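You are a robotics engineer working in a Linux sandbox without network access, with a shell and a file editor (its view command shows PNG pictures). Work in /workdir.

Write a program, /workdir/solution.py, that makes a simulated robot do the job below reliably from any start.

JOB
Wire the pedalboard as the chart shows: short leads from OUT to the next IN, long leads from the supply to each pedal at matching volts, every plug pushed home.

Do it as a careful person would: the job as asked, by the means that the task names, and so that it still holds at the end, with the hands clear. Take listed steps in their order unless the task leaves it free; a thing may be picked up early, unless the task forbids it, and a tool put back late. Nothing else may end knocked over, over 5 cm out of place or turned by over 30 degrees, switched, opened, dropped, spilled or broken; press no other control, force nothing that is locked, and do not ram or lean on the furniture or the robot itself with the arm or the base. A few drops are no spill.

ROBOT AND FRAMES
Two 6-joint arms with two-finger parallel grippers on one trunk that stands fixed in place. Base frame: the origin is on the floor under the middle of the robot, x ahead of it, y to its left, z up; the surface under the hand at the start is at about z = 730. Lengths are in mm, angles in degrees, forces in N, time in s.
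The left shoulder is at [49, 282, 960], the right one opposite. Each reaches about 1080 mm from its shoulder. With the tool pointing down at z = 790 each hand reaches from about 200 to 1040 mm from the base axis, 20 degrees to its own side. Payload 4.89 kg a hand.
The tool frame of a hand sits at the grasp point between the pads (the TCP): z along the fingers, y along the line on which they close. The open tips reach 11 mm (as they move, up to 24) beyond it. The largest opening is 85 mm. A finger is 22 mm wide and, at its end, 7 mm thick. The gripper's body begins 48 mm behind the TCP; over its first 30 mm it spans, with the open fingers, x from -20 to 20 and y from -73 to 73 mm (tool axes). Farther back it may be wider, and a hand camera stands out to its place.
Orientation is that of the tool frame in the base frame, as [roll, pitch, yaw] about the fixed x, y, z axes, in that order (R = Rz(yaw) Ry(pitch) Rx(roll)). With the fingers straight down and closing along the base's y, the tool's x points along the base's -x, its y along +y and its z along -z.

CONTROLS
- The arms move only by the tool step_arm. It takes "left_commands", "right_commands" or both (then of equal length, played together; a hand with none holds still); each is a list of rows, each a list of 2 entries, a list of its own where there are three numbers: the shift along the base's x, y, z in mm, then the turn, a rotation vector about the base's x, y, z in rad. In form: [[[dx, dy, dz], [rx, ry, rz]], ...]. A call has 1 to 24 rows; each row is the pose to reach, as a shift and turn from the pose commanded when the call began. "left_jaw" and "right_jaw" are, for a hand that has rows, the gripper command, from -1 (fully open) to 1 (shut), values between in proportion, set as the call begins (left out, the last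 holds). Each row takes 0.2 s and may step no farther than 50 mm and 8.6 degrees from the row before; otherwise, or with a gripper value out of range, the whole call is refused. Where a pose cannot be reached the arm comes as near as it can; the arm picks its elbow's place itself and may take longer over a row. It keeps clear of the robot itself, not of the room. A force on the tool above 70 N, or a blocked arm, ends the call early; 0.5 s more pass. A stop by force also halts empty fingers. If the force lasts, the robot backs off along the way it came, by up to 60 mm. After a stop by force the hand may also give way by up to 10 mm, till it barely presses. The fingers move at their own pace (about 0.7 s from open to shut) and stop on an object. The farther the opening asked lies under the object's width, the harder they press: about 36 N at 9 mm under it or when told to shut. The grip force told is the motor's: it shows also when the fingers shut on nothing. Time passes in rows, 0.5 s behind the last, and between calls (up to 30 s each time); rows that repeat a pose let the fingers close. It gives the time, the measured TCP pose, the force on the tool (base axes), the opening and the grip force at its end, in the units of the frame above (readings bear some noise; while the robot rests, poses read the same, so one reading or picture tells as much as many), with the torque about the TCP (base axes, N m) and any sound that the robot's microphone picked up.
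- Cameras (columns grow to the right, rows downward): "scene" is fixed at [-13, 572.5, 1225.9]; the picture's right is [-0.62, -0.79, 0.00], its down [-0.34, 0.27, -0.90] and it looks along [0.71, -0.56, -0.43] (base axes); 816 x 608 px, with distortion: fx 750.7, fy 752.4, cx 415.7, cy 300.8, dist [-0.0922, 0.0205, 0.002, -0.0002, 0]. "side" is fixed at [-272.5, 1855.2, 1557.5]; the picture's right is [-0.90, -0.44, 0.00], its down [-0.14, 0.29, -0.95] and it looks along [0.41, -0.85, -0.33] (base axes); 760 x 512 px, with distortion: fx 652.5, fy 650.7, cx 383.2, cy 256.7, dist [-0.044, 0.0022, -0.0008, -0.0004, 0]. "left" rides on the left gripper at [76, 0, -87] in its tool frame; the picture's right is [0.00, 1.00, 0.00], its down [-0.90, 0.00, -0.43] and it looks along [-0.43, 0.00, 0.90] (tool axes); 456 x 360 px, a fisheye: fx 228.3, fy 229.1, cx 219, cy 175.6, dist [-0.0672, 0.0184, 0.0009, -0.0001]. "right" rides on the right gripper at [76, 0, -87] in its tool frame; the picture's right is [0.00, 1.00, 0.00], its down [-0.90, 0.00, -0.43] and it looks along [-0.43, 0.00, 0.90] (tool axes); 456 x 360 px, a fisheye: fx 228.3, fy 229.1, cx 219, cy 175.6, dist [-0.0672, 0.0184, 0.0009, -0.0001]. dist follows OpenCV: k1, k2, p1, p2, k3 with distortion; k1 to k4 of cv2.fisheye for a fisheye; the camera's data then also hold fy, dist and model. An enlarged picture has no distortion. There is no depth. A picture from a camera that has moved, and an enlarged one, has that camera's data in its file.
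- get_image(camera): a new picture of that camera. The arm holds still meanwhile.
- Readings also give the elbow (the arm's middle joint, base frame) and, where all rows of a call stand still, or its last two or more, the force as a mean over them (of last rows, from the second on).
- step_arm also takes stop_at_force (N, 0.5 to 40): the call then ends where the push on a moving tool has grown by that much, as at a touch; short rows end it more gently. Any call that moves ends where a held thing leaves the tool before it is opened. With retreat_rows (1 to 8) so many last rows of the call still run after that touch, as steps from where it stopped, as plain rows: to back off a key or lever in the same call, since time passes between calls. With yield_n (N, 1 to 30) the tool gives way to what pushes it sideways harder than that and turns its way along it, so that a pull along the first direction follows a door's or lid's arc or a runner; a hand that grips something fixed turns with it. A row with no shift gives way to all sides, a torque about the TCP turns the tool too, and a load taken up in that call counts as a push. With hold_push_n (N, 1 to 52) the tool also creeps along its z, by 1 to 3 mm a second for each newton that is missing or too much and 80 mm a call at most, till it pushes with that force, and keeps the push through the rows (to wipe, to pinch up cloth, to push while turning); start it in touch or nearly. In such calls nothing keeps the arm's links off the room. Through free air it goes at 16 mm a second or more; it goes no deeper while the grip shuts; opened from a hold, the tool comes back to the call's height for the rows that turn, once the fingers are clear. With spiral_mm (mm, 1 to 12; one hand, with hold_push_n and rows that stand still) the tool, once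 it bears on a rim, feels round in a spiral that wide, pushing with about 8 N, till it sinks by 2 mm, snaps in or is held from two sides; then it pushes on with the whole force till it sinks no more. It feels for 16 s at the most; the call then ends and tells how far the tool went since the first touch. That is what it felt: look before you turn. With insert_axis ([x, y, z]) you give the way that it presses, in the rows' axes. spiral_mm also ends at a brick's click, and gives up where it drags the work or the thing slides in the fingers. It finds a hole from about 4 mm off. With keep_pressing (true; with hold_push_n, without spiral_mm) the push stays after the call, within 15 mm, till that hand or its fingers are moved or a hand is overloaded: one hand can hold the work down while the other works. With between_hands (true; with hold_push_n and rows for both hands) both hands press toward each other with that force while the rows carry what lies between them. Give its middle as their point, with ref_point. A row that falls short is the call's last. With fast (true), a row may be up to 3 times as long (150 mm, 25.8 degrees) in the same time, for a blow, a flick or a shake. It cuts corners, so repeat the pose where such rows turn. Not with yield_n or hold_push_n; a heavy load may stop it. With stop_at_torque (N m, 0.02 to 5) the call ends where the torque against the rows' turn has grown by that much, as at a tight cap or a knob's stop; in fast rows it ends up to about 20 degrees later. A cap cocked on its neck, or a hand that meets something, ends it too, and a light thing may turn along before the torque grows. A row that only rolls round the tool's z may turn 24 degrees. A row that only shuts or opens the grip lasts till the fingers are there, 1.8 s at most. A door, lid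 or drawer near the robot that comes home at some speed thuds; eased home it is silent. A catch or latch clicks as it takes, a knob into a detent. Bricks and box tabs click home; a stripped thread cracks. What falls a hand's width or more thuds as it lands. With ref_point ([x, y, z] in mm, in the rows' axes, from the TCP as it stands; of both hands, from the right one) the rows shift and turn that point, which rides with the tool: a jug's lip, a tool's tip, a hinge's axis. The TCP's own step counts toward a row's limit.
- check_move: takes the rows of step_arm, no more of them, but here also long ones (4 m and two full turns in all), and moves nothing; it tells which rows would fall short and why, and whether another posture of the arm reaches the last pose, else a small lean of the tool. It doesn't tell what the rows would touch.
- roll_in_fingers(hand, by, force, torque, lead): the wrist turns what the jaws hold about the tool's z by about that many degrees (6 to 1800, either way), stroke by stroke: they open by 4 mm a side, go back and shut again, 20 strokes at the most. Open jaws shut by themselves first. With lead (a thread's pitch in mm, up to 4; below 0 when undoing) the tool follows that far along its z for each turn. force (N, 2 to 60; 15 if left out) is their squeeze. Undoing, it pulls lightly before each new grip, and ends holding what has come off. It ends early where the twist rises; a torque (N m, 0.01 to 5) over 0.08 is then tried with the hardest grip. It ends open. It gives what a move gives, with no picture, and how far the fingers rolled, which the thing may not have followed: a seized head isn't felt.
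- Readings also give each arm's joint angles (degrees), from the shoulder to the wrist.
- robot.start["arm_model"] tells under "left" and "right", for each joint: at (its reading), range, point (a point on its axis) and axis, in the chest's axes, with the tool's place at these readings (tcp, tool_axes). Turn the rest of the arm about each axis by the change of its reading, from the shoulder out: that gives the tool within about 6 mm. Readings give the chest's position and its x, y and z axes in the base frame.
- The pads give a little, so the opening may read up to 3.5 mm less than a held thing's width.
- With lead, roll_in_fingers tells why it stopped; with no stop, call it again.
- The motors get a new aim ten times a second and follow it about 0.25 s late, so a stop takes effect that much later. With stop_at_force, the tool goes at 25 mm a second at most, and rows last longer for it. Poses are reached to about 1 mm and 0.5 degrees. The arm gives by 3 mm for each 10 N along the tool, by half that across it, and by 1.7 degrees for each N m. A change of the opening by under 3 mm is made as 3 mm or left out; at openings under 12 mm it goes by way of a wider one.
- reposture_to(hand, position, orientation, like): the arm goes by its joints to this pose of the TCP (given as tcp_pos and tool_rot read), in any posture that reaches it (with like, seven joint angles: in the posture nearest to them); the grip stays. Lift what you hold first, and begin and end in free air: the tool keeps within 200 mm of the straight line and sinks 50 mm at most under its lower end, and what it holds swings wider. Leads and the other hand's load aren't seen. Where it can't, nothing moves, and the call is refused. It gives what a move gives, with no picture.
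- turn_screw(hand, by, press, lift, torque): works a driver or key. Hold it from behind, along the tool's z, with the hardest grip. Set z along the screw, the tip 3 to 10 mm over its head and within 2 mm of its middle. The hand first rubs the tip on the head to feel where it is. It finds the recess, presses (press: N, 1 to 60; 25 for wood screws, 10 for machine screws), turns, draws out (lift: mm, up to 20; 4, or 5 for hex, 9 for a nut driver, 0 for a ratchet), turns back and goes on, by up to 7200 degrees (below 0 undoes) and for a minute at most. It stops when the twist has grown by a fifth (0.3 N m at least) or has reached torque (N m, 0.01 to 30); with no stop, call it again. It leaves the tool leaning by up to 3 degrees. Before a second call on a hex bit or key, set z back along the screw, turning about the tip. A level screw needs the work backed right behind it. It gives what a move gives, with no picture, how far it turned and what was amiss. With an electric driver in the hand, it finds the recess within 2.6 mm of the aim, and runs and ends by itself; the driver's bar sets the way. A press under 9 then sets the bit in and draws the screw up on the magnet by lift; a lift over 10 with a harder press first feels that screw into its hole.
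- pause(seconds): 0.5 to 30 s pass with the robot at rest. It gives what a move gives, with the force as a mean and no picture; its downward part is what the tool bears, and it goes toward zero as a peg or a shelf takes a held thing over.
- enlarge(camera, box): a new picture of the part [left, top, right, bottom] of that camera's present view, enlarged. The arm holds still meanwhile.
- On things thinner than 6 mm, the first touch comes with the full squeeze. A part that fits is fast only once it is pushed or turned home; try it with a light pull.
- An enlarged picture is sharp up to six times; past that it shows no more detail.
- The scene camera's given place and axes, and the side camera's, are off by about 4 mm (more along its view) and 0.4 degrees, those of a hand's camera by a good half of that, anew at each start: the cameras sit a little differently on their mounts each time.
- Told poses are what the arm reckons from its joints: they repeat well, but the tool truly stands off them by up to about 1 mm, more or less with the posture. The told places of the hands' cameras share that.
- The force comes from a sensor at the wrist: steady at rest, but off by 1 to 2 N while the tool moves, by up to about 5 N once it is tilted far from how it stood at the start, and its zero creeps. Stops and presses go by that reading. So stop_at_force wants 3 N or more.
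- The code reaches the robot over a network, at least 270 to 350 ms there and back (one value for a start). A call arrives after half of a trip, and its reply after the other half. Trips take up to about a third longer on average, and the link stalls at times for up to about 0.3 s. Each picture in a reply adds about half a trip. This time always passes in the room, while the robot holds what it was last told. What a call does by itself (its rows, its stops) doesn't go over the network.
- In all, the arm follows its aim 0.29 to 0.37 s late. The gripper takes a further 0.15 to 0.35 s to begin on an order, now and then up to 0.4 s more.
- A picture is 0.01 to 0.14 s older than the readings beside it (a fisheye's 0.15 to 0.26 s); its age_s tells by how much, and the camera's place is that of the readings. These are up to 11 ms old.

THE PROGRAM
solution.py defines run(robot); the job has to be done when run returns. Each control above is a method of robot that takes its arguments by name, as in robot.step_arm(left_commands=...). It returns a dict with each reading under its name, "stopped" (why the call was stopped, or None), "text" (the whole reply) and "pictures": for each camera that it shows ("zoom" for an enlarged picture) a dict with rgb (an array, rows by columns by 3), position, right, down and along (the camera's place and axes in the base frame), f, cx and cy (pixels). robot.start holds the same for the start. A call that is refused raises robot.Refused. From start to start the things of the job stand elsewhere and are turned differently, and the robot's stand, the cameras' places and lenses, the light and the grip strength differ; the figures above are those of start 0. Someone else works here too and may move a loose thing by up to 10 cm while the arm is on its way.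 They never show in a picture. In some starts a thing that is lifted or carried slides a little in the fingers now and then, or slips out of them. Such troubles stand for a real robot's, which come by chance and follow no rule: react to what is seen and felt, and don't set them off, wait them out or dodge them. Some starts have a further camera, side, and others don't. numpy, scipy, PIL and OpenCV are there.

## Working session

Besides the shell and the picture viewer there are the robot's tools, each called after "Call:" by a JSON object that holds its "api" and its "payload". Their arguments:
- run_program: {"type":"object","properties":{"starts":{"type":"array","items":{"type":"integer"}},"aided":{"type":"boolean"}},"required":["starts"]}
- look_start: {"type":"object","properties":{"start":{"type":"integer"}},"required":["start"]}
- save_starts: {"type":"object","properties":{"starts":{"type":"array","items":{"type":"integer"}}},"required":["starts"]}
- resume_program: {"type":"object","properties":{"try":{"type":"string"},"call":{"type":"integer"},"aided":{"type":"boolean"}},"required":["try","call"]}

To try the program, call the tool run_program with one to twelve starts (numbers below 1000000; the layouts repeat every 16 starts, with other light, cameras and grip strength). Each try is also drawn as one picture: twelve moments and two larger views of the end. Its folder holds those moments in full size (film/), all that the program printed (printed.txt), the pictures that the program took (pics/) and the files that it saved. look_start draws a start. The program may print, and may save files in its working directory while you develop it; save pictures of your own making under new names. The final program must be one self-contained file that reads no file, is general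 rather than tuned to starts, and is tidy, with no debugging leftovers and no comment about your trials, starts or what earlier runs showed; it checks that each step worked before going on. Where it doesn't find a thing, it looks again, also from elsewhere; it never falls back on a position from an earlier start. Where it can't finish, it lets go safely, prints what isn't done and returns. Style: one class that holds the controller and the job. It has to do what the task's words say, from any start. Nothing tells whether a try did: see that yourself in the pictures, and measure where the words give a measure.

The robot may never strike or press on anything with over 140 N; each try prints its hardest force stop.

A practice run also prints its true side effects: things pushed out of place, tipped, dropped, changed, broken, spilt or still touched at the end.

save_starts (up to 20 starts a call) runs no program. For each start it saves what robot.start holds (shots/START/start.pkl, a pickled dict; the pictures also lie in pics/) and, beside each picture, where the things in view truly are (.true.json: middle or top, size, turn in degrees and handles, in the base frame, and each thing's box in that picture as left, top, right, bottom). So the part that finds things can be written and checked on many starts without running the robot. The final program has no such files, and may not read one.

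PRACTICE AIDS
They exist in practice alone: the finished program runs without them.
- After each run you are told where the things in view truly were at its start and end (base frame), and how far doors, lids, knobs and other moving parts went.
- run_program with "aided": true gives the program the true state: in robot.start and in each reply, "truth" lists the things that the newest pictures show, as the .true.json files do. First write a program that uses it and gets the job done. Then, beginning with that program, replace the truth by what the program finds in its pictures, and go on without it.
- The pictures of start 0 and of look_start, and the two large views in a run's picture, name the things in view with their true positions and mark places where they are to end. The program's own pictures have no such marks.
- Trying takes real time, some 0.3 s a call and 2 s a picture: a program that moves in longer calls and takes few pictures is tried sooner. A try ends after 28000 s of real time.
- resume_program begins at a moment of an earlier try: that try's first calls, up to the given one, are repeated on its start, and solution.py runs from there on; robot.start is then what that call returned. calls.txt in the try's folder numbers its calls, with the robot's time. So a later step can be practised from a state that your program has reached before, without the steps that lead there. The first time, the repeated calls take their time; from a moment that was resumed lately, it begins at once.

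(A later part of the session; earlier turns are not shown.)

```bash
cd /workdir && cat dev.py && ls runs && grep -v '^      #' runs/011_start16/log.txt | cut -c1-200 | head -220
```

```text
# ---- development harness
import pickle,time,traceback
def _log(*a):
    with open('log.txt','a') as f: print(*a,file=f)
def _fmt(v):
    if isinstance(v,SimpleNamespace): return '{'+' '.join(f'{k}={_fmt(x)}' for k,x in vars(v).items())+'}' if not hasattr(v,'cable') else 'kind'
    if isinstance(v,np.ndarray): return '['+','.join('%.1f'%x for x in v.ravel()[:6])+']'
    if isinstance(v,(float,np.floating)): return '%.2f'%v
    if isinstance(v,(list,tuple)): return '('+','.join(_fmt(x) for x in v)+')'
    if isinstance(v,dict): return 'pic' if 'rgb' in v else str({k:_fmt(x) for k,x in v.items()})
    return str(v)
class _Spy:
    def __init__(s,r): s.r=r; s.start=r.start; s.truth=r.start.get('truth'); s.Refused=r.Refused; s.n=0; s.stack=[]; s.pics=[]; s.t=0
    def __getattr__(s,n):
        def f(**k):
            o=getattr(s.r,n)(**k); s.n+=1
            if o.get('truth'): s.truth=o['truth']
            if n=='step_arm':
                s.t=o['time_s']
                for h in SIDE:
                    if h+'_commands' in k:
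                        ex={a:b for a,b in o.items() if a=='heard' or 'since the first' in a and h in a}
                        _log('      #%d'%s.n,s.stack[-1] if s.stack else '',h[0],o[h+'_tcp_pos'],o[h+'_tool_rot'],'F',o[h+'_force'],'gap',o[h+'_finger_gap'],{a:b for a,b in k.items() if 'commands' not in a and 'jaw' not in a and 'axis' not in a} or '',('STOP '+o['stopped'][:90]) if o['stopped'] else '',ex or '')
            if n=='check_move' and any('fall short' in a for a in o): _log('      check',o['text'][:200])
            return o
        return f
def _tplugs(truth,col):
    out=[]
    lead=[l for l in truth or [] if l['name'].startswith(col) and l['name'].endswith('lead')]
    for t in truth or []:
        if t['name'].endswith('plug') and t['name'].startswith(col) and lead:
            c=np.array(t['centre']); ends=np.array(lead[0]['corners']); d=c-ends[np.argmin(np.linalg.norm(ends-c,axis=1))]; d/=np.linalg.norm(d)
            out.append((c,d))
    return out
def _trace(name):
    f=getattr(PedalboardWiring,name)
    def g(s,*a,**k):
        r=s.robot; r.stack.append(name); n=r.n
        if name=='try_plug': _log('TRY',_fmt(a),'call',n,'t',r.t)
        try: o=f(s,*a,**k)
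        finally: r.stack.pop()
        extra=''
        if name=='measure_hold' and r.truth:
            p,R=s.pose(a[0]); T=[x for c in LEADS for x in _tplugs(r.truth,c)]
            if T:
                c,d=min(T,key=lambda x:np.linalg.norm(x[0]-p)); kd=a[1]; fr=(c+d*((kd.body+10+kd.pin)/2-kd.pin)-p)@R
                extra='TRUE front %.1f rise %.1f pitch %.1f'%(-fr[0],-fr[2],np.degrees(np.arcsin((d@R)[2])))
        _log('  '*len(r.stack)+name,_fmt(a),'->',_fmt(o),'#%d'%r.n,extra)
        return o
    setattr(PedalboardWiring,name,g)
for _n in 'try_plug find_end look_closely lies_free grasp lay_down pull_clear choose_hand measure_hold present insert push_home sleeve_shortfall get_ready plan feel_table match_sockets find_board calibrate_cameras check_plug reseat'.split():
    if hasattr(PedalboardWiring,_n): _trace(_n)
_look=PedalboardWiring.look
def _look2(s,hand,*a):
    p=_look(s,hand,*a); r=s.robot; tag=r.stack[-1] if r.stack else ''
    q=dict(p,rgb=cv2.imencode('.jpg',p['rgb'],[1,97])[1])
    r.pics.append(dict(n=r.n,tag=tag,cam=hand,pic=q,truth=r.truth if tag!='find_end' else None,pose=s.pose(hand),seated=dict(s.seated)))
    return p
PedalboardWiring.look=_look2
_run=run
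def run(robot):
    r=_Spy(robot); t=time.time(); keep=[]
    init=PedalboardWiring.__init__
    def init2(s,x): init(s,x); keep.append(s)
    PedalboardWiring.__init__=init2
    try: _run(r)
    finally:
        w=keep[0]; _log('END real %.0f sim %.0f'%(time.time()-t,r.t),'board',_fmt(w.board),w.seated)
        pickle.dump(dict(pics=r.pics,board=w.board,units=w.units,touch=w.touch,table=w.table,mount=w.mount),open('log.pkl','wb'))
002_start0
003_start0
004_start0
005_start1
005_start10
005_start11
005_start12
005_start2
005_start3
005_start4
005_start5
005_start6
005_start7
005_start8
005_start9
006_start0
007_start17
008_start17
009_start18
009_start19
009_start21
009_start23
009_start25
009_start27
009_start29
009_start31
010_start17
011_start16
  find_board () -> True #3 
  calibrate_cameras () -> True #11 
  feel_table (left) -> True #20 
  feel_table (right) -> True #24 
  match_sockets (pic,DRIVE,[718.0,210.0,771.2]) -> [724.4,212.6] #27 
  match_sockets (pic,CHORUS,[724.4,92.6,771.2]) -> [725.3,92.6] #30 
  match_sockets (pic,DELAY,[725.3,-27.4,771.2]) -> [724.8,-27.4] #33 
  match_sockets (pic,POWER,[724.8,-161.4,771.2]) -> [725.6,-161.5] #36 
      check right hand would fall short: row 1 (row 1: the arm would meet the other arm; short by 88.0 mm and 0.0 degrees; no clear posture reaches the last pose from here; it does with the tool turne
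      check right hand would fall short: row 1 (row 1: the arm would meet the other arm; short by 201.0 mm and 0.0 degrees; no clear posture reaches the last pose from here)
      check right hand would fall short: row 1 (row 1: the arm would meet the other arm; short by 300.0 mm and 0.0 degrees; no clear posture reaches the last pose from here)
      check right hand would fall short: row 1, 2 (row 1: the arm would meet the other arm; short by 67.0 mm and 0.0 degrees; no clear posture reaches the last pose from here)
get_ready () -> None #40 
plan () -> ((red,(DRIVE,OUT),1),(red,(CHORUS,IN),-1),(purple,(CHORUS,OUT),1),(purple,(DELAY,IN),-1),(black,(POWER,9 V),-1),(white,(POWER,12 V),-1),(yellow,(POWER,18 V),-1),(yellow,(DELAY,18 V),1),(bla
TRY (red,(DRIVE,OUT),1) call 45 t 50.2
  find_end (red,1) -> {colour=red heading=74.00 score=1.03 place=[714.0,348.6]} #50 
  lies_free ({colour=red heading=74.00 score=1.03 place=[714.0,348.6]},1) -> True #50 
  choose_hand (([713.2,345.7,754.3,74.0,0.0],[595.0,182.6,818.1,50.0,0.0],[710.0,182.6,789.1]),DRIVE) -> left #51 
  look_closely (left,{colour=red heading=74.00 score=1.03 place=[714.0,348.6]}) -> {colour=red heading=76.00 score=1.02 place=[714.0,350.6]} #53 
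  lies_free ({colour=red heading=76.00 score=1.02 place=[714.0,350.6]},1) -> True #53 
  grasp (left,{colour=red heading=76.00 score=1.02 place=[714.0,350.6]}) -> -19.20 #56 
    measure_hold (left,kind,-19.20) -> {front=17.80 rise=-20.70 pitch=-2.00 clarity=0.15} #59 TRUE front 15.2 rise -18.9 pitch -1.7
    measure_hold (left,kind,-19.20) -> {front=17.20 rise=-20.20 pitch=-2.00 clarity=0.09} #61 TRUE front 15.5 rise -18.6 pitch -1.4
    measure_hold (left,kind,-19.20) -> {front=17.20 rise=-20.20 pitch=-2.00 clarity=0.06} #63 TRUE front 15.5 rise -19.0 pitch -0.1
  present (left,red,[595.0,182.6,818.1,50.0,0.0],-19.20) -> {front=17.80 rise=-20.70 pitch=-2.00 clarity=0.15} #63 
    push_home (left,707.35) -> False #68 
  insert (left,red,(DRIVE,OUT),{front=17.80 rise=-20.70 pitch=-2.00 clarity=0.15}) -> False #69 
    measure_hold (left,kind,-19.20) -> {front=17.00 rise=-20.20 pitch=-2.00 clarity=0.14} #72 TRUE front 15.5 rise -19.6 pitch 0.3
    measure_hold (left,kind,-19.20) -> {front=17.00 rise=-20.20 pitch=-2.00 clarity=0.16} #74 TRUE front 15.2 rise -19.0 pitch -0.0
    measure_hold (left,kind,-19.20) -> {front=17.20 rise=-20.20 pitch=-2.00 clarity=0.16} #76 TRUE front 15.5 rise -19.4 pitch 0.0
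  present (left,red,[595.0,182.6,818.1,50.0,0.0],-19.20) -> {front=17.00 rise=-20.20 pitch=-2.00 clarity=0.16} #76 
    push_home (left,708.13) -> False #81 
  insert (left,red,(DRIVE,OUT),{front=17.00 rise=-20.20 pitch=-2.00 clarity=0.16}) -> False #82 
  lay_down (left,kind) -> None #87 
try_plug (red,(DRIVE,OUT),1) -> False #87 
TRY (red,(DRIVE,OUT),1) call 87 t 133.9
  find_end (red,1) -> {colour=red heading=54.00 score=1.02 place=[614.0,233.6]} #92 
  lies_free ({colour=red heading=54.00 score=1.02 place=[614.0,233.6]},1) -> True #92 
  choose_hand (([612.3,231.2,754.3,54.0,0.0],[595.0,182.6,818.1,50.0,0.0],[710.0,182.6,789.1]),DRIVE) -> left #93 
  look_closely (left,{colour=red heading=54.00 score=1.02 place=[614.0,233.6]}) -> {colour=red heading=56.00 score=1.00 place=[614.0,234.6]} #95 
  lies_free ({colour=red heading=56.00 score=1.00 place=[614.0,234.6]},1) -> True #95 
  grasp (left,{colour=red heading=56.00 score=1.00 place=[614.0,234.6]}) -> -21.10 #98 
    measure_hold (left,kind,-21.10) -> {front=16.80 rise=-21.10 pitch=-7.00 clarity=0.19} #101 TRUE front 15.4 rise -19.8 pitch -5.0
    measure_hold (left,kind,-21.10) -> {front=16.80 rise=-21.10 pitch=-7.00 clarity=0.18} #103 TRUE front 14.6 rise -20.4 pitch -3.5
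    measure_hold (left,kind,-21.10) -> {front=17.40 rise=-21.60 pitch=-7.00 clarity=0.17} #105 TRUE front 15.3 rise -20.1 pitch -5.3
  present (left,red,[595.0,182.6,818.1,50.0,0.0],-21.10) -> {front=16.80 rise=-21.10 pitch=-7.00 clarity=0.19} #105 
    push_home (left,710.32) -> False #110 
  insert (left,red,(DRIVE,OUT),{front=16.80 rise=-21.10 pitch=-7.00 clarity=0.19}) -> False #111 
    measure_hold (left,kind,-21.10) -> {front=16.80 rise=-21.10 pitch=-6.50 clarity=0.18} #114 TRUE front 14.9 rise -20.3 pitch -5.2
    measure_hold (left,kind,-21.10) -> {front=16.60 rise=-21.10 pitch=-6.50 clarity=0.17} #116 TRUE front 15.0 rise -19.9 pitch -5.1
    measure_hold (left,kind,-21.10) -> {front=16.80 rise=-21.10 pitch=-6.50 clarity=0.14} #118 TRUE front 15.4 rise -20.0 pitch -5.3
  present (left,red,[595.0,182.6,818.1,50.0,0.0],-21.10) -> {front=16.80 rise=-21.10 pitch=-6.50 clarity=0.18} #118 
    push_home (left,710.12) -> False #123 
  insert (left,red,(DRIVE,OUT),{front=16.80 rise=-21.10 pitch=-6.50 clarity=0.18}) -> False #124 
  lay_down (left,kind) -> None #129 
try_plug (red,(DRIVE,OUT),1) -> False #129 
TRY (red,(DRIVE,OUT),1) call 129 t 213.1
  find_end (red,1) -> {colour=red heading=54.00 score=1.02 place=[609.0,222.6]} #134 
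  lies_free ({colour=red heading=54.00 score=1.02 place=[609.0,222.6]},1) -> True #134 
  choose_hand (([607.3,220.2,754.3,54.0,0.0],[595.0,182.6,818.1,50.0,0.0],[710.0,182.6,789.1]),DRIVE) -> left #135 
  look_closely (left,{colour=red heading=54.00 score=1.02 place=[609.0,222.6]}) -> {colour=red heading=56.00 score=1.00 place=[610.0,224.6]} #137 
  lies_free ({colour=red heading=56.00 score=1.00 place=[610.0,224.6]},1) -> True #137 
  grasp (left,{colour=red heading=56.00 score=1.00 place=[610.0,224.6]}) -> -21.60 #140 
    measure_hold (left,kind,-21.60) -> {front=15.80 rise=-22.10 pitch=-2.50 clarity=0.00} #143 TRUE front 15.3 rise -21.5 pitch -1.6
    measure_hold (left,kind,-21.60) -> {front=15.40 rise=-21.60 pitch=-2.00 clarity=0.00} #145 TRUE front 15.4 rise -21.7 pitch -1.8
    measure_hold (left,kind,-21.60) -> {front=15.40 rise=-21.60 pitch=-2.00 clarity=0.00} #147 TRUE front 14.9 rise -22.5 pitch 0.2
  present (left,red,[595.0,182.6,818.1,50.0,0.0],-21.60) -> {front=15.80 rise=-22.10 pitch=-2.50 clarity=0.00} #147 
    push_home (left,709.60) -> False #153 
  insert (left,red,(DRIVE,OUT),{front=15.80 rise=-22.10 pitch=-2.50 clarity=0.00}) -> False #154 
    measure_hold (left,kind,-21.60) -> {front=17.00 rise=-23.10 pitch=-3.50 clarity=0.11} #157 TRUE front 14.9 rise -21.8 pitch -2.0
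    measure_hold (left,kind,-21.60) -> {front=17.00 rise=-23.10 pitch=-3.50 clarity=0.11} #159 TRUE front 14.3 rise -22.5 pitch -1.4
    measure_hold (left,kind,-21.60) -> {front=15.60 rise=-21.60 pitch=-3.00 clarity=0.00} #161 TRUE front 15.0 rise -21.4 pitch -2.0
  present (left,red,[595.0,182.6,818.1,50.0,0.0],-21.60) -> {front=17.00 rise=-23.10 pitch=-3.50 clarity=0.11} #161 
    push_home (left,708.86) -> False #166 
  insert (left,red,(DRIVE,OUT),{front=17.00 rise=-23.10 pitch=-3.50 clarity=0.11}) -> False #167 
  lay_down (left,kind) -> None #172 
try_plug (red,(DRIVE,OUT),1) -> False #172 
TRY (red,(DRIVE,OUT),1) call 172 t 295.2
  find_end (red,1) -> {colour=red heading=50.00 score=1.01 place=[609.0,220.6]} #177 
  lies_free ({colour=red heading=50.00 score=1.01 place=[609.0,220.6]},1) -> True #177 
  choose_hand (([607.1,218.3,754.3,50.0,0.0],[595.0,182.6,818.1,50.0,0.0],[710.0,182.6,789.1]),DRIVE) -> left #178 
  look_closely (left,{colour=red heading=50.00 score=1.01 place=[609.0,220.6]}) -> {colour=red heading=52.00 score=1.01 place=[609.0,222.6]} #180 
  lies_free ({colour=red heading=52.00 score=1.01 place=[609.0,222.6]},1) -> True #180 
  grasp (left,{colour=red heading=52.00 score=1.01 place=[609.0,222.6]}) -> -21.20 #183 
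    measure_hold (left,kind,-21.20) -> {front=14.80 rise=-21.20 pitch=-2.50 clarity=0.00} #186 TRUE front 14.1 rise -21.4 pitch -1.8
    measure_hold (left,kind,-21.20) -> {front=14.80 rise=-21.20 pitch=-2.50 clarity=0.00} #188 TRUE front 14.5 rise -21.3 pitch -1.6
    measure_hold (left,kind,-21.20) -> {front=14.80 rise=-21.20 pitch=-2.50 clarity=0.00} #190 TRUE front 14.4 rise -22.3 pitch -0.3
  present (left,red,[595.0,182.6,818.1,50.0,0.0],-21.20) -> {front=14.80 rise=-21.20 pitch=-2.50 clarity=0.00} #190 
    push_home (left,710.56) -> False #195 
  insert (left,red,(DRIVE,OUT),{front=14.80 rise=-21.20 pitch=-2.50 clarity=0.00}) -> False #196 
    measure_hold (left,kind,-21.20) -> {front=16.20 rise=-22.20 pitch=-4.50 clarity=0.11} #199 TRUE front 14.8 rise -20.7 pitch -3.4
    measure_hold (left,kind,-21.20) -> {front=16.20 rise=-22.20 pitch=-4.50 clarity=0.13} #201 TRUE front 15.1 rise -21.0 pitch -3.5
    measure_hold (left,kind,-21.20) -> {front=16.20 rise=-22.20 pitch=-4.50 clarity=0.12} #203 TRUE front 14.5 rise -20.6 pitch -3.5
  present (left,red,[595.0,182.6,818.1,50.0,0.0],-21.20) -> {front=16.20 rise=-22.20 pitch=-4.50 clarity=0.13} #203 
    push_home (left,710.01) -> False #208 
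  insert (left,red,(DRIVE,OUT),{front=16.20 rise=-22.20 pitch=-4.50 clarity=0.13}) -> False #209 
  lay_down (left,kind) -> None #214 
try_plug (red,(DRIVE,OUT),1) -> False #214 
TRY (red,(DRIVE,OUT),1) call 214 t 376.6
  find_end (red,1) -> {colour=red heading=50.00 score=1.02 place=[610.0,224.6]} #219 
  lies_free ({colour=red heading=50.00 score=1.02 place=[610.0,224.6]},1) -> True #219 
  choose_hand (([608.1,222.3,754.3,50.0,0.0],[595.0,182.6,818.1,50.0,0.0],[710.0,182.6,789.1]),DRIVE) -> left #220 
  look_closely (left,{colour=red heading=50.00 score=1.02 place=[610.0,224.6]}) -> {colour=red heading=50.00 score=1.01 place=[611.0,226.6]} #222 
  lies_free ({colour=red heading=50.00 score=1.01 place=[611.0,226.6]},1) -> True #222 
  grasp (left,{colour=red heading=50.00 score=1.01 place=[611.0,226.6]}) -> -21.20 #225 
    measure_hold (left,kind,-21.20) -> {front=15.20 rise=-21.20 pitch=-2.50 clarity=0.00} #228 TRUE front 14.2 rise -21.2 pitch -0.2
    measure_hold (left,kind,-21.20) -> {front=15.60 rise=-21.70 pitch=-2.50 clarity=0.00} #230 TRUE front 14.0 rise -21.3 pitch -0.0
    measure_hold (left,kind,-21.20) -> {front=16.20 rise=-22.20 pitch=-2.50 clarity=0.12} #232 TRUE front 15.1 rise -21.3 pitch -1.4
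  present (left,red,[595.0,182.6,818.1,50.0,0.0],-21.20) -> {front=16.20 rise=-22.20 pitch=-2.50 clarity=0.12} #232 
    push_home (left,709.20) -> False #237 
  insert (left,red,(DRIVE,OUT),{front=16.20 rise=-22.20 pitch=-2.50 clarity=0.12}) -> False #238 
    measure_hold (left,kind,-21.20) -> {front=16.20 rise=-22.20 pitch=-2.50 clarity=0.14} #241 TRUE front 14.0 rise -20.5 pitch -1.9
    measure_hold (left,kind,-21.20) -> {front=16.20 rise=-22.20 pitch=-2.50 clarity=0.18} #243 TRUE front 14.0 rise -21.2 pitch 0.1
    measure_hold (left,kind,-21.20) -> {front=16.20 rise=-22.20 pitch=-2.50 clarity=0.10} #245 TRUE front 15.2 rise -21.2 pitch -0.3
  present (left,red,[595.0,182.6,818.1,50.0,0.0],-21.20) -> {front=16.20 rise=-22.20 pitch=-2.50 clarity=0.18} #245 
    push_home (left,709.20) -> False #250 
  insert (left,red,(DRIVE,OUT),{front=16.20 rise=-22.20 pitch=-2.50 clarity=0.18}) -> False #251 
  lay_down (left,kind) -> None #256 
try_plug (red,(DRIVE,OUT),1) -> False #256 
TRY (red,(DRIVE,OUT),1) call 256 t 456.3
  find_end (red,1) -> {colour=red heading=48.00 score=1.02 place=[610.0,222.6]} #261 
  lies_free ({colour=red heading=48.00 score=1.02 place=[610.0,222.6]},1) -> True #261 
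  choose_hand (([608.0,220.4,754.3,48.0,0.0],[595.0,182.6,818.1,50.0,0.0],[710.0,182.6,789.1]),DRIVE) -> left #262 
  look_closely (left,{colour=red heading=48.00 score=1.02 place=[610.0,222.6]}) -> {colour=red heading=50.00 score=1.01 place=[610.0,223.6]} #264 
  lies_free ({colour=red heading=50.00 score=1.01 place=[610.0,223.6]},1) -> True #264 
  grasp (left,{colour=red heading=50.00 score=1.01 place=[610.0,223.6]}) -> -21.20 #267 
    measure_hold (left,kind,-21.20) -> {front=14.40 rise=-21.20 pitch=-1.50 clarity=0.00} #270 TRUE front 14.1 rise -22.3 pitch 0.0
    measure_hold (left,kind,-21.20) -> {front=14.40 rise=-21.20 pitch=-1.50 clarity=0.00} #272 TRUE front 14.0 rise -22.8 pitch -0.0
    measure_hold (left,kind,-21.20) -> {front=14.40 rise=-21.20 pitch=-1.50 clarity=0.00} #274 TRUE front 15.2 rise -21.8 pitch -1.7
  present (left,red,[595.0,182.6,818.1,50.0,0.0],-21.20) -> {front=14.40 rise=-21.20 pitch=-1.50 clarity=0.00} #274 
    push_home (left,710.58) -> False #279 
  insert (left,red,(DRIVE,OUT),{front=14.40 rise=-21.20 pitch=-1.50 clarity=0.00}) -> False #280 
    measure_hold (left,kind,-21.20) -> {front=16.00 rise=-22.70 pitch=-3.00 clarity=0.16} #283 TRUE front 14.9 rise -22.2 pitch -1.7
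    measure_hold (left,kind,-21.20) -> {front=14.00 rise=-20.70 pitch=-2.50 clarity=0.00} #285 TRUE front 14.3 rise -22.4 pitch -1.4
    measure_hold (left,kind,-21.20) -> {front=14.00 rise=-20.70 pitch=-2.50 clarity=0.00} #287 TRUE front 15.0 rise -22.4 pitch -0.1
  present (left,red,[595.0,182.6,818.1,50.0,0.0],-21.20) -> {front=16.00 rise=-22.70 pitch=-3.00 clarity=0.16} #287 
    push_home (left,709.63) -> False #292 
  insert (left,red,(DRIVE,OUT),{front=16.00 rise=-22.70 pitch=-3.00 clarity=0.16}) -> False #293 
  lay_down (left,kind) -> None #298 
try_plug (red,(DRIVE,OUT),1) -> False #298 
TRY (red,(DRIVE,OUT),1) call 298 t 536.4
  find_end (red,1) -> {colour=red heading=24.00 score=1.01 place=[617.0,183.6]} #303 
  lies_free ({colour=red heading=24.00 score=1.01 place=[617.0,183.6]},1) -> True #303 
  choose_hand (([614.3,182.4,754.3,24.0,0.0],[595.0,182.6,818.1,50.0,0.0],[710.0,182.6,789.1]),DRIVE) -> left #304 
  look_closely (left,{colour=red heading=24.00 score=1.01 place=[617.0,183.6]}) -> {colour=red heading=28.00 score=0.96 place=[619.0,186.6]} #306 
  lies_free ({colour=red heading=28.00 score=0.96 place=[619.0,186.6]},1) -> True #306 
  grasp (left,{colour=red heading=28.00 score=0.96 place=[619.0,186.6]}) -> -20.70 #309 
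    measure_hold (left,kind,-20.70) -> {front=15.60 rise=-20.70 pitch=-6.00 clarity=0.17} #312 TRUE front 13.1 rise -19.2 pitch -3.2
    measure_hold (left,kind,-20.70) -> {front=15.60 rise=-20.70 pitch=-6.00 clarity=0.18} #314 TRUE front 12.9 rise -18.2 pitch -4.0
    measure_hold (left,kind,-20.70) -> {front=15.60 rise=-20.70 pitch=-6.00 clarity=0.15} #316 TRUE front 12.6 rise -18.9 pitch -3.3
  present (left,red,[595.0,182.6,818.1,50.0,0.0],-20.70) -> {front=15.60 rise=-20.70 pitch=-6.00 clarity=0.18} #316 
    push_home (left,711.07) -> False #321 
  insert (left,red,(DRIVE,OUT),{front=15.60 rise=-20.70 pitch=-6.00 clarity=0.18}) -> False #322 
    measure_hold (left,kind,-20.70) -> {front=15.60 rise=-20.70 pitch=-5.00 clarity=0.13} #325 TRUE front 12.7 rise -18.8 pitch -3.4
    measure_hold (left,kind,-20.70) -> {front=15.60 rise=-20.70 pitch=-5.00 clarity=0.13} #327 TRUE front 12.8 rise -19.1 pitch -2.0
    measure_hold (left,kind,-20.70) -> {front=15.00 rise=-20.20 pitch=-5.00 clarity=0.16} #329 TRUE front 13.5 rise -18.8 pitch -3.2
  present (left,red,[595.0,182.6,818.1,50.0,0.0],-20.70) -> {front=15.00 rise=-20.20 pitch=-5.00 clarity=0.16} #329 
    push_home (left,711.24) -> False #334 
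  insert (left,red,(DRIVE,OUT),{front=15.00 rise=-20.20 pitch=-5.00 clarity=0.16}) -> False #335 
  lay_down (left,kind) -> None #340 
try_plug (red,(DRIVE,OUT),1) -> False #340 
TRY (red,(DRIVE,OUT),1) call 340 t 615.0
  find_end (red,1) -> {colour=red heading=50.00 score=1.01 place=[607.0,216.6]} #345 
  lies_free ({colour=red heading=50.00 score=1.01 place=[607.0,216.6]},1) -> True #345 
  choose_hand (([605.1,214.3,754.3,50.0,0.0],[595.0,182.6,818.1,50.0,0.0],[710.0,182.6,789.1]),DRIVE) -> left #346 
  look_closely (left,{colour=red heading=50.00 score=1.01 place=[607.0,216.6]}) -> {colour=red heading=48.00 score=1.01 place=[609.0,218.6]} #348 
  lies_free ({colour=red heading=48.00 score=1.01 place=[609.0,218.6]},1) -> True #348 
  grasp (left,{colour=red heading=48.00 score=1.01 place=[609.0,218.6]}) -> -20.70 #351 
    measure_hold (left,kind,-20.70) -> {front=15.00 rise=-21.20 pitch=-1.50 clarity=0.00} #354 TRUE front 15.2 rise -21.7 pitch 0.1
    measure_hold (left,kind,-20.70) -> {front=15.00 rise=-21.20 pitch=-1.50 clarity=0.00} #356 TRUE front 14.7 rise -21.4 pitch -0.2
    measure_hold (left,kind,-20.70) -> {front=15.00 rise=-21.20 pitch=-1.50 clarity=0.00} #358 TRUE front 14.9 rise -22.1 pitch 0.2
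  present (left,red,[595.0,182.6,818.1,50.0,0.0],-20.70) -> {front=15.00 rise=-21.20 pitch=-1.50 clarity=0.00} #358 
    push_home (left,709.98) -> False #363 
  insert (left,red,(DRIVE,OUT),{front=15.00 rise=-21.20 pitch=-1.50 clarity=0.00}) -> False #364 
    measure_hold (left,kind,-20.70) -> {front=16.20 rise=-22.20 pitch=-2.50 clarity=0.13} #367 TRUE front 14.9 rise -22.1 pitch 0.1
    measure_hold (left,kind,-20.70) -> {front=14.20 rise=-20.20 pitch=-2.00 clarity=0.00} #369 TRUE front 15.5 rise -21.3 pitch -1.6
    measure_hold (left,kind,-20.70) -> {front=16.20 rise=-22.20 pitch=-2.50 clarity=0.11} #371 TRUE front 14.7 rise -22.1 pitch 0.0
  present (left,red,[595.0,182.6,818.1,50.0,0.0],-20.70) -> {front=16.20 rise=-22.20 pitch=-2.50 clarity=0.13} #371 
    push_home (left,709.20) -> False #376 
  insert (left,red,(DRIVE,OUT),{front=16.20 rise=-22.20 pitch=-2.50 clarity=0.13}) -> False #377 
  lay_down (left,kind) -> None #382 
try_plug (red,(DRIVE,OUT),1) -> False #382 
TRY (red,(DRIVE,OUT),1) call 382 t 695.8
  find_end (red,1) -> {colour=red heading=24.00 score=1.02 place=[615.0,200.6]} #387 
  lies_free ({colour=red heading=24.00 score=1.02 place=[615.0,200.6]},1) -> True #387 
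  choose_hand (([612.3,199.4,754.3,24.0,0.0],[595.0,182.6,818.1,50.0,0.0],[710.0,182.6,789.1]),DRIVE) -> left #388 
  look_closely (left,{colour=red heading=24.00 score=1.02 place=[615.0,200.6]}) -> {colour=red heading=26.00 score=0.94 place=[617.0,203.6]} #390 
  lies_free ({colour=red heading=26.00 score=0.94 place=[617.0,203.6]},1) -> True #390 
  grasp (left,{colour=red heading=26.00 score=0.94 place=[617.0,203.6]}) -> -20.60 #393 
    measure_hold (left,kind,-20.60) -> {front=16.20 rise=-21.10 pitch=-6.00 clarity=0.14} #396 TRUE front 13.5 rise -18.9 pitch -3.6
    measure_hold (left,kind,-20.60) -> {front=16.20 rise=-21.10 pitch=-6.00 clarity=0.13} #398 TRUE front 13.0 rise -18.6 pitch -3.5
    measure_hold (left,kind,-20.60) -> {front=16.20 rise=-21.10 pitch=-6.00 clarity=0.13} #400 TRUE front 13.7 rise -18.6 pitch -3.3
  present (left,red,[595.0,182.6,818.1,50.0,0.0],-20.60) -> {front=16.20 rise=-21.10 pitch=-6.00 clarity=0.14} #400 
    push_home (left,710.51) -> False #405 
  insert (left,red,(DRIVE,OUT),{front=16.20 rise=-21.10 pitch=-6.00 clarity=0.14}) -> False #406 
    measure_hold (left,kind,-20.60) -> {front=15.40 rise=-20.60 pitch=-5.00 clarity=0.15} #409 TRUE front 13.4 rise -18.6 pitch -3.1
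    measure_hold (left,kind,-20.60) -> {front=15.40 rise=-20.60 pitch=-5.00 clarity=0.14} #411 TRUE front 13.2 rise -19.1 pitch -1.9
    measure_hold (left,kind,-20.60) -> {front=15.60 rise=-20.60 pitch=-4.50 clarity=0.16} #413 TRUE front 13.8 rise -19.4 pitch -1.6
  present (left,red,[595.0,182.6,818.1,50.0,0.0],-20.60) -> {front=15.60 rise=-20.60 pitch=-4.50 clarity=0.16} #413 
    push_home (left,710.48) -> False #418 
  insert (left,red,(DRIVE,OUT),{front=15.60 rise=-20.60 pitch=-4.50 clarity=0.16}) -> False #419 
  lay_down (left,kind) -> None #424 
try_plug (red,(DRIVE,OUT),1) -> False #424 
TRY (red,(CHORUS,IN),-1) call 424 t 775.1
  find_end (red,-1) -> {colour=red heading=-76.00 score=0.98 place=[620.0,18.6]} #429 
  lies_free ({colour=red heading=-76.00 score=0.98 place=[620.0,18.6]},-1) -> True #429 
  choose_hand (([619.3,21.5,754.3,-76.0,0.0],[595.0,122.6,818.1,-50.0,0.0],[710.0,122.6,789.1]),CHORUS) -> left #430 
  look_closely (left,{colour=red heading=-76.00 score=0.98 place=[620.0,18.6]}) -> {colour=red heading=-74.00 score=1.00 place=[621.0,16.6]} #432 
  lies_free ({colour=red heading=-74.00 score=1.00 place=[621.0,16.6]},-1) -> True #432 
  grasp (left,{colour=red heading=-74.00 score=1.00 place=[621.0,16.6]}) -> -19.90 #435 
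    measure_hold (left,kind,-19.90) -> {front=13.40 rise=-19.40 pitch=-1.00 clarity=0.00} #438 TRUE front 15.3 rise -21.9 pitch -0.2
    measure_hold (left,kind,-19.90) -> {front=13.40 rise=-19.40 pitch=-1.00 clarity=0.00} #440 TRUE front 15.0 rise -21.1 pitch 0.0
    measure_hold (left,kind,-19.90) -> {front=13.60 rise=-19.90 pitch=-1.50 clarity=0.00} #442 TRUE front 15.4 rise -21.9 pitch 0.3
  present (left,red,[595.0,122.6,818.1,-50.0,0.0],-19.90) -> {front=13.40 rise=-19.40 pitch=-1.00 clarity=0.00} #442 
    push_home (left,712.25) -> False #447 
  insert (left,red,(CHORUS,IN),{front=13.40 rise=-19.40 pitch=-1.00 clarity=0.00}) -> False #448 
    measure_hold (left,kind,-19.90) -> {front=13.60 rise=-19.40 pitch=-2.50 clarity=0.00} #451 TRUE front 14.6 rise -21.1 pitch -1.8
    measure_hold (left,kind,-19.90) -> {front=15.20 rise=-20.90 pitch=-2.50 clarity=0.10} #453 TRUE front 15.5 rise -20.8 pitch -1.6
    measure_hold (left,kind,-19.90) -> {front=14.00 rise=-19.90 pitch=-2.50 clarity=0.00} #455 TRUE front 15.8 rise -20.7 pitch -1.8
  present (left,red,[595.0,122.6,818.1,-50.0,0.0],-19.90) -> {front=15.20 rise=-20.90 pitch=-2.50 clarity=0.10} #455 
```

```bash
cd /workdir && grep -E '^      #(6[3-9]|7[7-9]|8[0-2]|10[6-9]|11[01]) ' runs/011_start16/log.txt | cut -c1-260; grep -n 'push_home .*-> True' runs/011_start16/log.txt
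```

```text
      #64 insert l [669.9, 182.4, 793.0] [179.9, -2.0, -179.8] F [-0.2, -0.5, 0.2] gap 13.9   
      #65 insert l [670.8, 182.9, 793.0] [179.9, -2.0, -179.8] F [0.2, -0.2, -0.2] gap 13.9   
      #66 insert l [681.8, 182.2, 791.5] [179.9, -2.0, 179.6] F [-0.5, -0.9, 0.1] gap 13.9 {'stop_at_force': 5}  
      #67 push_home l [695.4, 181.9, 791.8] [179.9, -2.6, 179.6] F [-25.5, -0.4, 6.0] gap 13.9 {'hold_push_n': 27.0}  
      #68 push_home l [695.6, 181.9, 791.7] [179.9, -2.7, 179.6] F [-27.7, -1.8, 6.2] gap 13.9 {'hold_push_n': 27.0}  
      #69 insert l [675.8, 182.5, 792.2] [179.9, -2.0, 179.7] F [0.0, -0.1, -0.3] gap 13.9   
      #77 insert l [670.7, 182.4, 791.8] [179.8, -1.9, -179.9] F [-0.3, -0.2, -0.3] gap 13.9   
      #78 insert l [670.7, 182.4, 791.8] [179.8, -1.9, -179.9] F [-0.2, -0.1, -0.2] gap 13.9   
      #79 insert l [682.7, 182.0, 792.1] [-179.8, -2.5, 179.9] F [-2.0, -2.6, -1.1] gap 13.9 {'stop_at_force': 5}  
      #80 push_home l [693.8, 181.9, 792.3] [-179.7, -3.0, 179.7] F [-27.2, -2.1, 5.7] gap 13.9 {'hold_push_n': 27.0}  
      #81 push_home l [694.0, 182.0, 792.3] [-179.7, -3.1, 179.7] F [-27.0, -2.3, 4.0] gap 13.9 {'hold_push_n': 27.0}  
      #82 insert l [676.8, 182.8, 792.4] [179.8, -2.2, 179.8] F [0.0, 0.0, -0.2] gap 13.9   
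      #106 insert l [671.8, 182.1, 794.5] [179.8, -6.9, 179.9] F [-0.5, 0.0, -0.4] gap 13.9   
      #107 insert l [673.0, 182.7, 793.4] [179.8, -6.9, 179.9] F [-0.3, 0.0, -0.4] gap 13.9   
      #108 insert l [685.6, 182.1, 794.4] [-179.7, -7.4, 179.7] F [-1.3, -1.9, -0.9] gap 13.9 {'stop_at_force': 5}  
      #109 push_home l [693.9, 182.0, 794.5] [-179.9, -8.4, 179.8] F [-27.0, -2.1, 6.4] gap 13.9 {'hold_push_n': 27.0}  
      #110 push_home l [693.9, 182.0, 794.5] [-179.8, -8.4, 179.7] F [-26.8, -1.8, 6.4] gap 13.9 {'hold_push_n': 27.0}  
      #111 insert l [678.8, 182.7, 794.3] [-179.9, -7.4, 179.9] F [0.4, 0.0, -0.4] gap 13.9   
983:    push_home (left,706.78) -> True #791 
1487:    push_home (left,705.96) -> True #1191 
1516:    push_home (left,707.76) -> True #1213 
1545:    push_home (left,707.16) -> True #1235 
1630:    push_home (left,706.98) -> True #1301 
1660:    push_home (left,712.76) -> True #1324 
1692:    push_home (left,707.19) -> True #1349 
```

```bash
cd /workdir && sed -n 965,992p runs/011_start16/log.txt | cut -c1-230; echo; grep -E 'push_home [lr] ' runs/011_start16/log.txt | awk '{print $1,$4,$5,$6,$8,$11,$12,$13}' | awk 'NR%6==0' | head -30; ls runs/003_start0 runs/004_start0 runs/006_start0 runs/007_start17
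```

```text
      #776 grasp l [606.8, 92.0, 819.8] [179.9, 0.2, -146.1] F [-0.2, -1.1, -0.9] gap 22.8   
      #777 grasp l [607.6, 91.7, 756.0] [179.9, 0.2, -146.1] F [-0.3, -1.0, -0.6] gap 22.8 {'stop_at_force': 4}  
      #778 grasp l [607.7, 91.7, 756.0] [179.9, 0.2, -146.1] F [-0.1, -0.9, -0.7] gap 13.9   
  grasp (left,{colour=purple heading=34.00 score=0.87 place=[610.0,93.6]}) -> -18.80 #778 
      #779 try_plug l [595.4, 91.1, 817.8] [-179.9, -0.2, -130.0] F [0.1, -1.0, -1.1] gap 13.9   
      #780 present l [594.6, 63.1, 818.3] [-179.9, -0.2, -130.1] F [-0.2, -0.7, -1.1] gap 13.9   
    measure_hold (left,kind,-18.80) -> {front=17.60 rise=-18.30 pitch=3.00 clarity=0.19} #781 TRUE front 15.6 rise -19.4 pitch 1.6
      #782 present l [586.9, 62.2, 838.1] [180.0, -0.1, -114.9] F [-0.1, -1.0, -1.5] gap 13.9   
    measure_hold (left,kind,-18.80) -> {front=16.40 rise=-18.80 pitch=0.00 clarity=0.00} #783 TRUE front 16.0 rise -19.2 pitch 1.6
      #784 present l [603.4, 63.2, 808.2] [180.0, 0.5, -99.9] F [-0.7, -0.9, -0.8] gap 13.9   
    measure_hold (left,kind,-18.80) -> {front=17.80 rise=-18.80 pitch=2.50 clarity=0.19} #785 TRUE front 15.7 rise -19.5 pitch 2.3
  present (left,purple,[595.0,62.6,818.1,50.0,0.0],-18.80) -> {front=17.60 rise=-18.30 pitch=3.00 clarity=0.19} #785 
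      #786 insert l [669.1, 62.3, 788.5] [179.8, 2.8, -179.8] F [-0.3, -0.9, -0.7] gap 13.9   
      #787 insert l [669.0, 62.4, 788.6] [-179.8, 3.1, 179.7] F [-0.5, -0.9, -1.0] gap 13.9   
      #788 insert l [679.4, 62.0, 788.3] [179.8, 2.8, -179.8] F [-0.3, -1.6, -1.0] gap 13.9 {'stop_at_force': 5} STOP stopped in row 8 (left hand): the force on the tool changed by as much as was asked; the c 
      #789 insert l [704.0, 61.3, 790.3] [179.6, 0.2, -179.7] F [-2.2, -0.4, -0.4] gap 13.9 {'hold_push_n': 27.0, 'spiral_mm': 5} STOP stopped in row 5 (left hand): it sank and bears again, or is held from two sides; the comm {'th
      #790 push_home l [708.2, 61.2, 790.2] [179.3, -0.7, -179.7] F [-27.0, 3.6, 4.8] gap 13.9 {'hold_push_n': 27.0}  {'heard': 'snap'}
      #791 push_home l [708.2, 61.2, 790.2] [179.3, -0.7, -179.7] F [-26.5, 3.4, 4.8] gap 13.9 {'hold_push_n': 27.0}  
    push_home (left,706.78) -> True #791 
  insert (left,purple,(CHORUS,OUT),{front=17.60 rise=-18.30 pitch=3.00 clarity=0.19}) -> True #791 
      #792 try_plug l [708.4, 61.1, 789.3] [179.3, -0.6, -179.7] F [-0.2, -1.3, -0.9] gap 19.6   
      #793 try_plug l [716.9, 60.7, 848.8] [-179.9, 0.0, -179.7] F [0.0, -0.9, -1.4] gap 19.6   
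try_plug (purple,(CHORUS,OUT),1) -> True #793 
TRY (purple,(DELAY,IN),-1) call 793 t 1472.0
      #794 find_end l [644.8, 262.8, 999.9] [-179.9, 0.1, 179.8] F [-0.2, -1.3, -1.1] gap 85.2   
      #794 find_end r [644.6, -177.2, 999.9] [-179.9, 0.0, 179.9] F [-0.8, 0.0, 0.8] gap 84.8   
  find_end (purple,-1) -> {colour=purple heading=-72.00 score=1.00 place=[637.0,-100.4]} #798 
  lies_free ({colour=purple heading=-72.00 score=1.00 place=[637.0,-100.4]},-1) -> True #798 

#110 [693.9, 182.0, 794.5] -8.4, [-26.8, -1.8, 6.4]
#165 [696.0, 182.1, 794.8] -4.2, [-25.7, -0.3, 2.7]
#237 [698.3, 182.1, 793.6] -3.4, [-27.8, -2.3, 3.4]
#320 [694.7, 181.6, 792.9] -7.2, [-28.4, -1.8, 5.6]
#376 [697.4, 181.9, 794.2] -3.4, [-26.6, -1.0, 4.9]
#460 [698.8, 123.1, 793.7] -4.4, [-27.1, 3.2, 5.2]
#623 [691.1, 122.9, 799.5] -16.1, [-27.1, 2.5, 8.1]
#748 [687.2, 61.9, 790.1] 4.3, [-27.5, -2.1, 6.9]
#866 [698.3, 3.0, 793.9] -4.8, [-26.4, 3.8, 4.9]
#952 [695.8, 2.8, 792.0] 5.8, [-28.0, 3.8, 3.5]
#1025 [682.1, 1.8, 794.6] -4.9, [-24.8, 1.3, 6.2]
#1109 [694.6, 3.2, 792.4] -3.9, [-26.4, 3.8, 1.2]
#1191 [708.4, -125.6, 791.4] -2.8, [-26.6, 7.1, -0.1]
#1323 [709.8, 92.6, 800.2] -14.9, [-27.7, 2.7, 6.3]
runs/003_start0:
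calls.txt
film
film.png
log.pkl
pics
printed.txt
solution.py

runs/004_start0:
calls.txt
film
film.png
log.pkl
pics
printed.txt
solution.py

runs/006_start0:
calls.txt
film
film.png
log.pkl
log.txt
pics
printed.txt
solution.py

runs/007_start17:
calls.txt
film
film.png
log.txt
pics
printed.txt
solution.py
```

```bash
cd /workdir && wc -l runs/006_start0/log.txt runs/007_start17/log.txt runs/003_start0/printed.txt runs/004_start0/printed.txt && cut -c1-170 runs/004_start0/printed.txt | tail -45; grep -n 'since the first\|#789' runs/011_start16/log.txt | cut -c1-50,230-600 | head -5
```

```text
  106 runs/006_start0/log.txt
    3 runs/007_start17/log.txt
   24 runs/003_start0/printed.txt
   35 runs/004_start0/printed.txt
  168 total
move right [ 450. -450. 1000.] -> [449.8, -449.8, 1000.2] [179.9, -0.1, 180.0] F [-0.1, 0.6, 0.7] M [-0.08, -0.03, 0.02] gap 85.0 0.2 None {}
move left [560. 420. 765.] -> [560.0, 420.0, 764.8] [-180.0, 0.1, 179.9] F [-0.3, -0.7, -0.6] M [0.1, -0.05, 0.0] gap 24.2 0.1 None {}
move left [560. 420. 745.] -> [560.1, 419.8, 754.1] [-180.0, 0.1, 179.9] F [1.4, -0.2, 0.1] M [0.03, 0.2, 0.0] gap 24.2 0.2 stopped in row 13 (left hand): the force on th
move left [560. 420. 765.] -> [559.7, 419.9, 764.9] [-180.0, 0.1, 179.9] F [0.8, 0.0, -0.7] M [0.0, 0.12, -0.01] gap 24.2 0.1 None {}
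move left [560. 420. 765.] -> [559.8, 419.9, 764.9] [-180.0, 0.1, 179.9] F [0.8, -0.3, -0.7] M [0.04, 0.12, -0.01] gap 12.1 0.0 None {}
move left [560. 420. 745.] -> [560.0, 419.9, 754.4] [-180.0, 0.1, 179.9] F [0.0, -0.4, 0.8] M [0.07, 0.02, 0.01] gap 12.1 0.1 stopped in row 13 (left hand): the force on 
move left [560. 420. 765.] -> [559.7, 419.8, 764.3] [-180.0, 0.1, 179.9] F [0.3, -0.2, 0.0] M [0.05, 0.04, 0.01] gap 12.1 0.0 None {}
move left [712.3 346.6 790. ] -> [712.3, 346.6, 790.0] [179.8, -0.1, -107.7] F [-0.1, 0.5, -0.3] M [-0.07, 0.0, -0.02] gap 26.1 0.1 None {}
move left [712.3 346.6 756. ] -> [712.1, 346.5, 755.4] [179.8, -0.1, -107.8] F [0.7, 0.0, 0.6] M [0.02, 0.1, 0.01] gap 26.1 0.0 None {}
move left [712.3 346.6 756. ] -> [712.2, 346.5, 755.5] [179.8, -0.1, -107.8] F [0.8, 0.2, 0.8] M [-0.01, 0.11, 0.02] gap 14.0 35.8 None {}
move left [712.3 346.6 790. ] -> [712.5, 346.9, 790.1] [179.8, -0.1, -107.8] F [0.2, -0.1, -0.9] M [0.01, 0.04, 0.0] gap 14.0 35.7 None {}
move left [620. 280. 790.] -> [619.9, 280.2, 790.0] [179.9, 0.0, -134.9] F [1.2, -0.2, -0.2] M [0.04, 0.17, 0.01] gap 14.0 36.1 None {}
move left [670. 184. 790.] -> [669.3, 184.4, 790.0] [-179.9, 0.1, 179.9] F [-0.1, 0.4, -0.7] M [-0.02, -0.02, -0.01] gap 14.0 36.0 None {}
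move right [640. -60. 900.] -> [640.0, -59.8, 899.6] [-179.9, -0.2, 180.0] F [-0.3, 0.0, 0.2] M [-0.01, -0.06, -0.01] gap 85.0 0.1 None {}
move right [680.  20. 830.] -> [680.3, 20.0, 829.8] [179.8, 35.1, -90.2] F [1.9, 2.6, 0.3] M [-0.25, 0.21, 0.22] gap 85.0 0.0 None {}
move left [676. 184. 790.] -> [675.9, 184.9, 789.9] [-179.9, 0.1, 180.0] F [-0.4, 0.1, -0.4] M [0.01, -0.06, -0.02] gap 14.0 35.4 None {}
move left [678. 184. 790.] -> [677.8, 184.1, 790.0] [-179.9, 0.1, 179.9] F [-0.2, -0.1, -0.4] M [0.0, 0.03, -0.03] gap 14.0 35.5 None {}
move left [680. 184. 790.] -> [677.9, 184.0, 790.1] [-179.9, 0.0, 179.9] F [-4.1, -0.5, 0.8] M [0.0, 0.06, -0.03] gap 14.0 35.6 None {}
move left [682. 184. 790.] -> [679.3, 183.1, 790.7] [-179.8, -0.1, 179.6] F [-9.7, -3.3, 2.9] M [-0.04, 0.04, -0.15] gap 14.0 35.9 None {}
move left [684. 184. 790.] -> [683.7, 182.3, 790.7] [-179.7, 0.2, 179.5] F [-2.1, -5.0, 3.1] M [-0.05, -0.04, -0.22] gap 14.0 35.6 None {}
move left [686. 184. 790.] -> [685.2, 182.4, 790.6] [-179.6, 0.2, 179.4] F [-2.4, -5.9, 2.4] M [-0.1, -0.03, -0.25] gap 14.0 35.7 None {}
move left [688. 184. 790.] -> [686.9, 182.4, 790.7] [-179.7, 0.2, 179.5] F [-4.0, -4.2, 3.8] M [-0.11, 0.02, -0.17] gap 14.0 36.2 None {}
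move left [690. 184. 790.] -> [688.7, 182.3, 790.6] [-179.7, 0.1, 179.5] F [-4.9, -4.4, 3.4] M [-0.09, -0.04, -0.19] gap 14.0 35.8 None {}
move left [692. 184. 790.] -> [689.3, 182.5, 790.8] [-179.6, 0.0, 179.4] F [-7.5, -6.4, 3.0] M [-0.05, -0.02, -0.22] gap 14.0 36.2 None {}
move left [694. 184. 790.] -> [692.8, 182.3, 790.7] [-179.6, 0.1, 179.5] F [-4.5, -5.4, 1.4] M [-0.16, 0.01, -0.2] gap 14.0 35.7 None {}
move left [696. 184. 790.] -> [694.8, 182.3, 790.8] [-179.6, 0.1, 179.5] F [-5.0, -6.1, 2.0] M [-0.16, 0.0, -0.2] gap 14.0 35.3 None {}
move left [698. 184. 790.] -> [694.9, 182.2, 790.8] [-179.6, 0.0, 179.5] F [-10.8, -5.7, 3.3] M [-0.14, 0.0, -0.17] gap 14.0 35.4 None {}
move left [700. 184. 790.] -> [695.5, 182.2, 790.7] [-179.7, -0.1, 179.6] F [-14.6, -4.2, 5.1] M [-0.15, 0.0, -0.13] gap 14.0 35.5 None {}
move left [702. 184. 790.] -> [696.0, 182.2, 790.7] [-179.6, -0.2, 179.6] F [-17.6, -6.0, 5.8] M [-0.13, 0.1, -0.15] gap 14.0 35.7 None {}
move left [704. 184. 790.] -> [697.3, 182.2, 790.9] [-179.7, -0.4, 179.7] F [-19.9, -4.8, 6.2] M [-0.01, 0.06, -0.08] gap 14.0 36.1 None {}
move left [706. 184. 790.] -> [703.1, 182.1, 790.2] [-179.7, -0.1, 179.5] F [-9.1, -5.9, 2.5] M [-0.06, 0.09, -0.16] gap 14.0 35.5 None {}
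move left [708. 184. 790.] -> [703.7, 182.1, 790.2] [-179.6, -0.3, 179.6] F [-12.1, -6.8, 2.2] M [-0.1, 0.04, -0.16] gap 14.0 36.1 None {}
move left [708. 184. 790.] -> [703.7, 182.0, 790.1] [-179.6, -0.2, 179.6] F [0.1, 0.2, -0.2] M [-0.03, 0.01, 0.0] gap 21.8 0.0 None {}
move left [708. 184. 850.] -> [708.1, 184.5, 849.9] [-180.0, 0.1, -179.9] F [0.1, -0.3, -0.3] M [0.07, 0.01, 0.0] gap 21.8 0.1 None {}
[(array([716., 181., 771.]), array([ 1.  , -0.03,  0.  ]), {'name': 'red patch plug', 'centre': [716.0, 181.0, 771.0], 'size': [14.0, 14.0, 68.0], 'yaw': 90.0, 'tilt': 90
228:      #194 insert l [698.0, 181.9, 794.1] [-17m {'the left tool went since the first touch': [8.1, -0.1, 0.1]}
334:      #278 insert l [698.7, 182.2, 794.4] [-17m {'the left tool went since the first touch': [16.7, 0.0, 0.9]}
440:      #362 insert l [697.3, 182.2, 794.1] [-17m {'the left tool went since the first touch': [7.5, 0.2, 0.3]}
546:      #446 insert l [699.2, 123.3, 793.5] [179m {'the left tool went since the first touch': [18.7, 0.6, 1.9]}
562:      #459 insert l [698.4, 123.2, 793.6] [178m {'the left tool went since the first touch': [8.3, 0.0, 0.0]}
```

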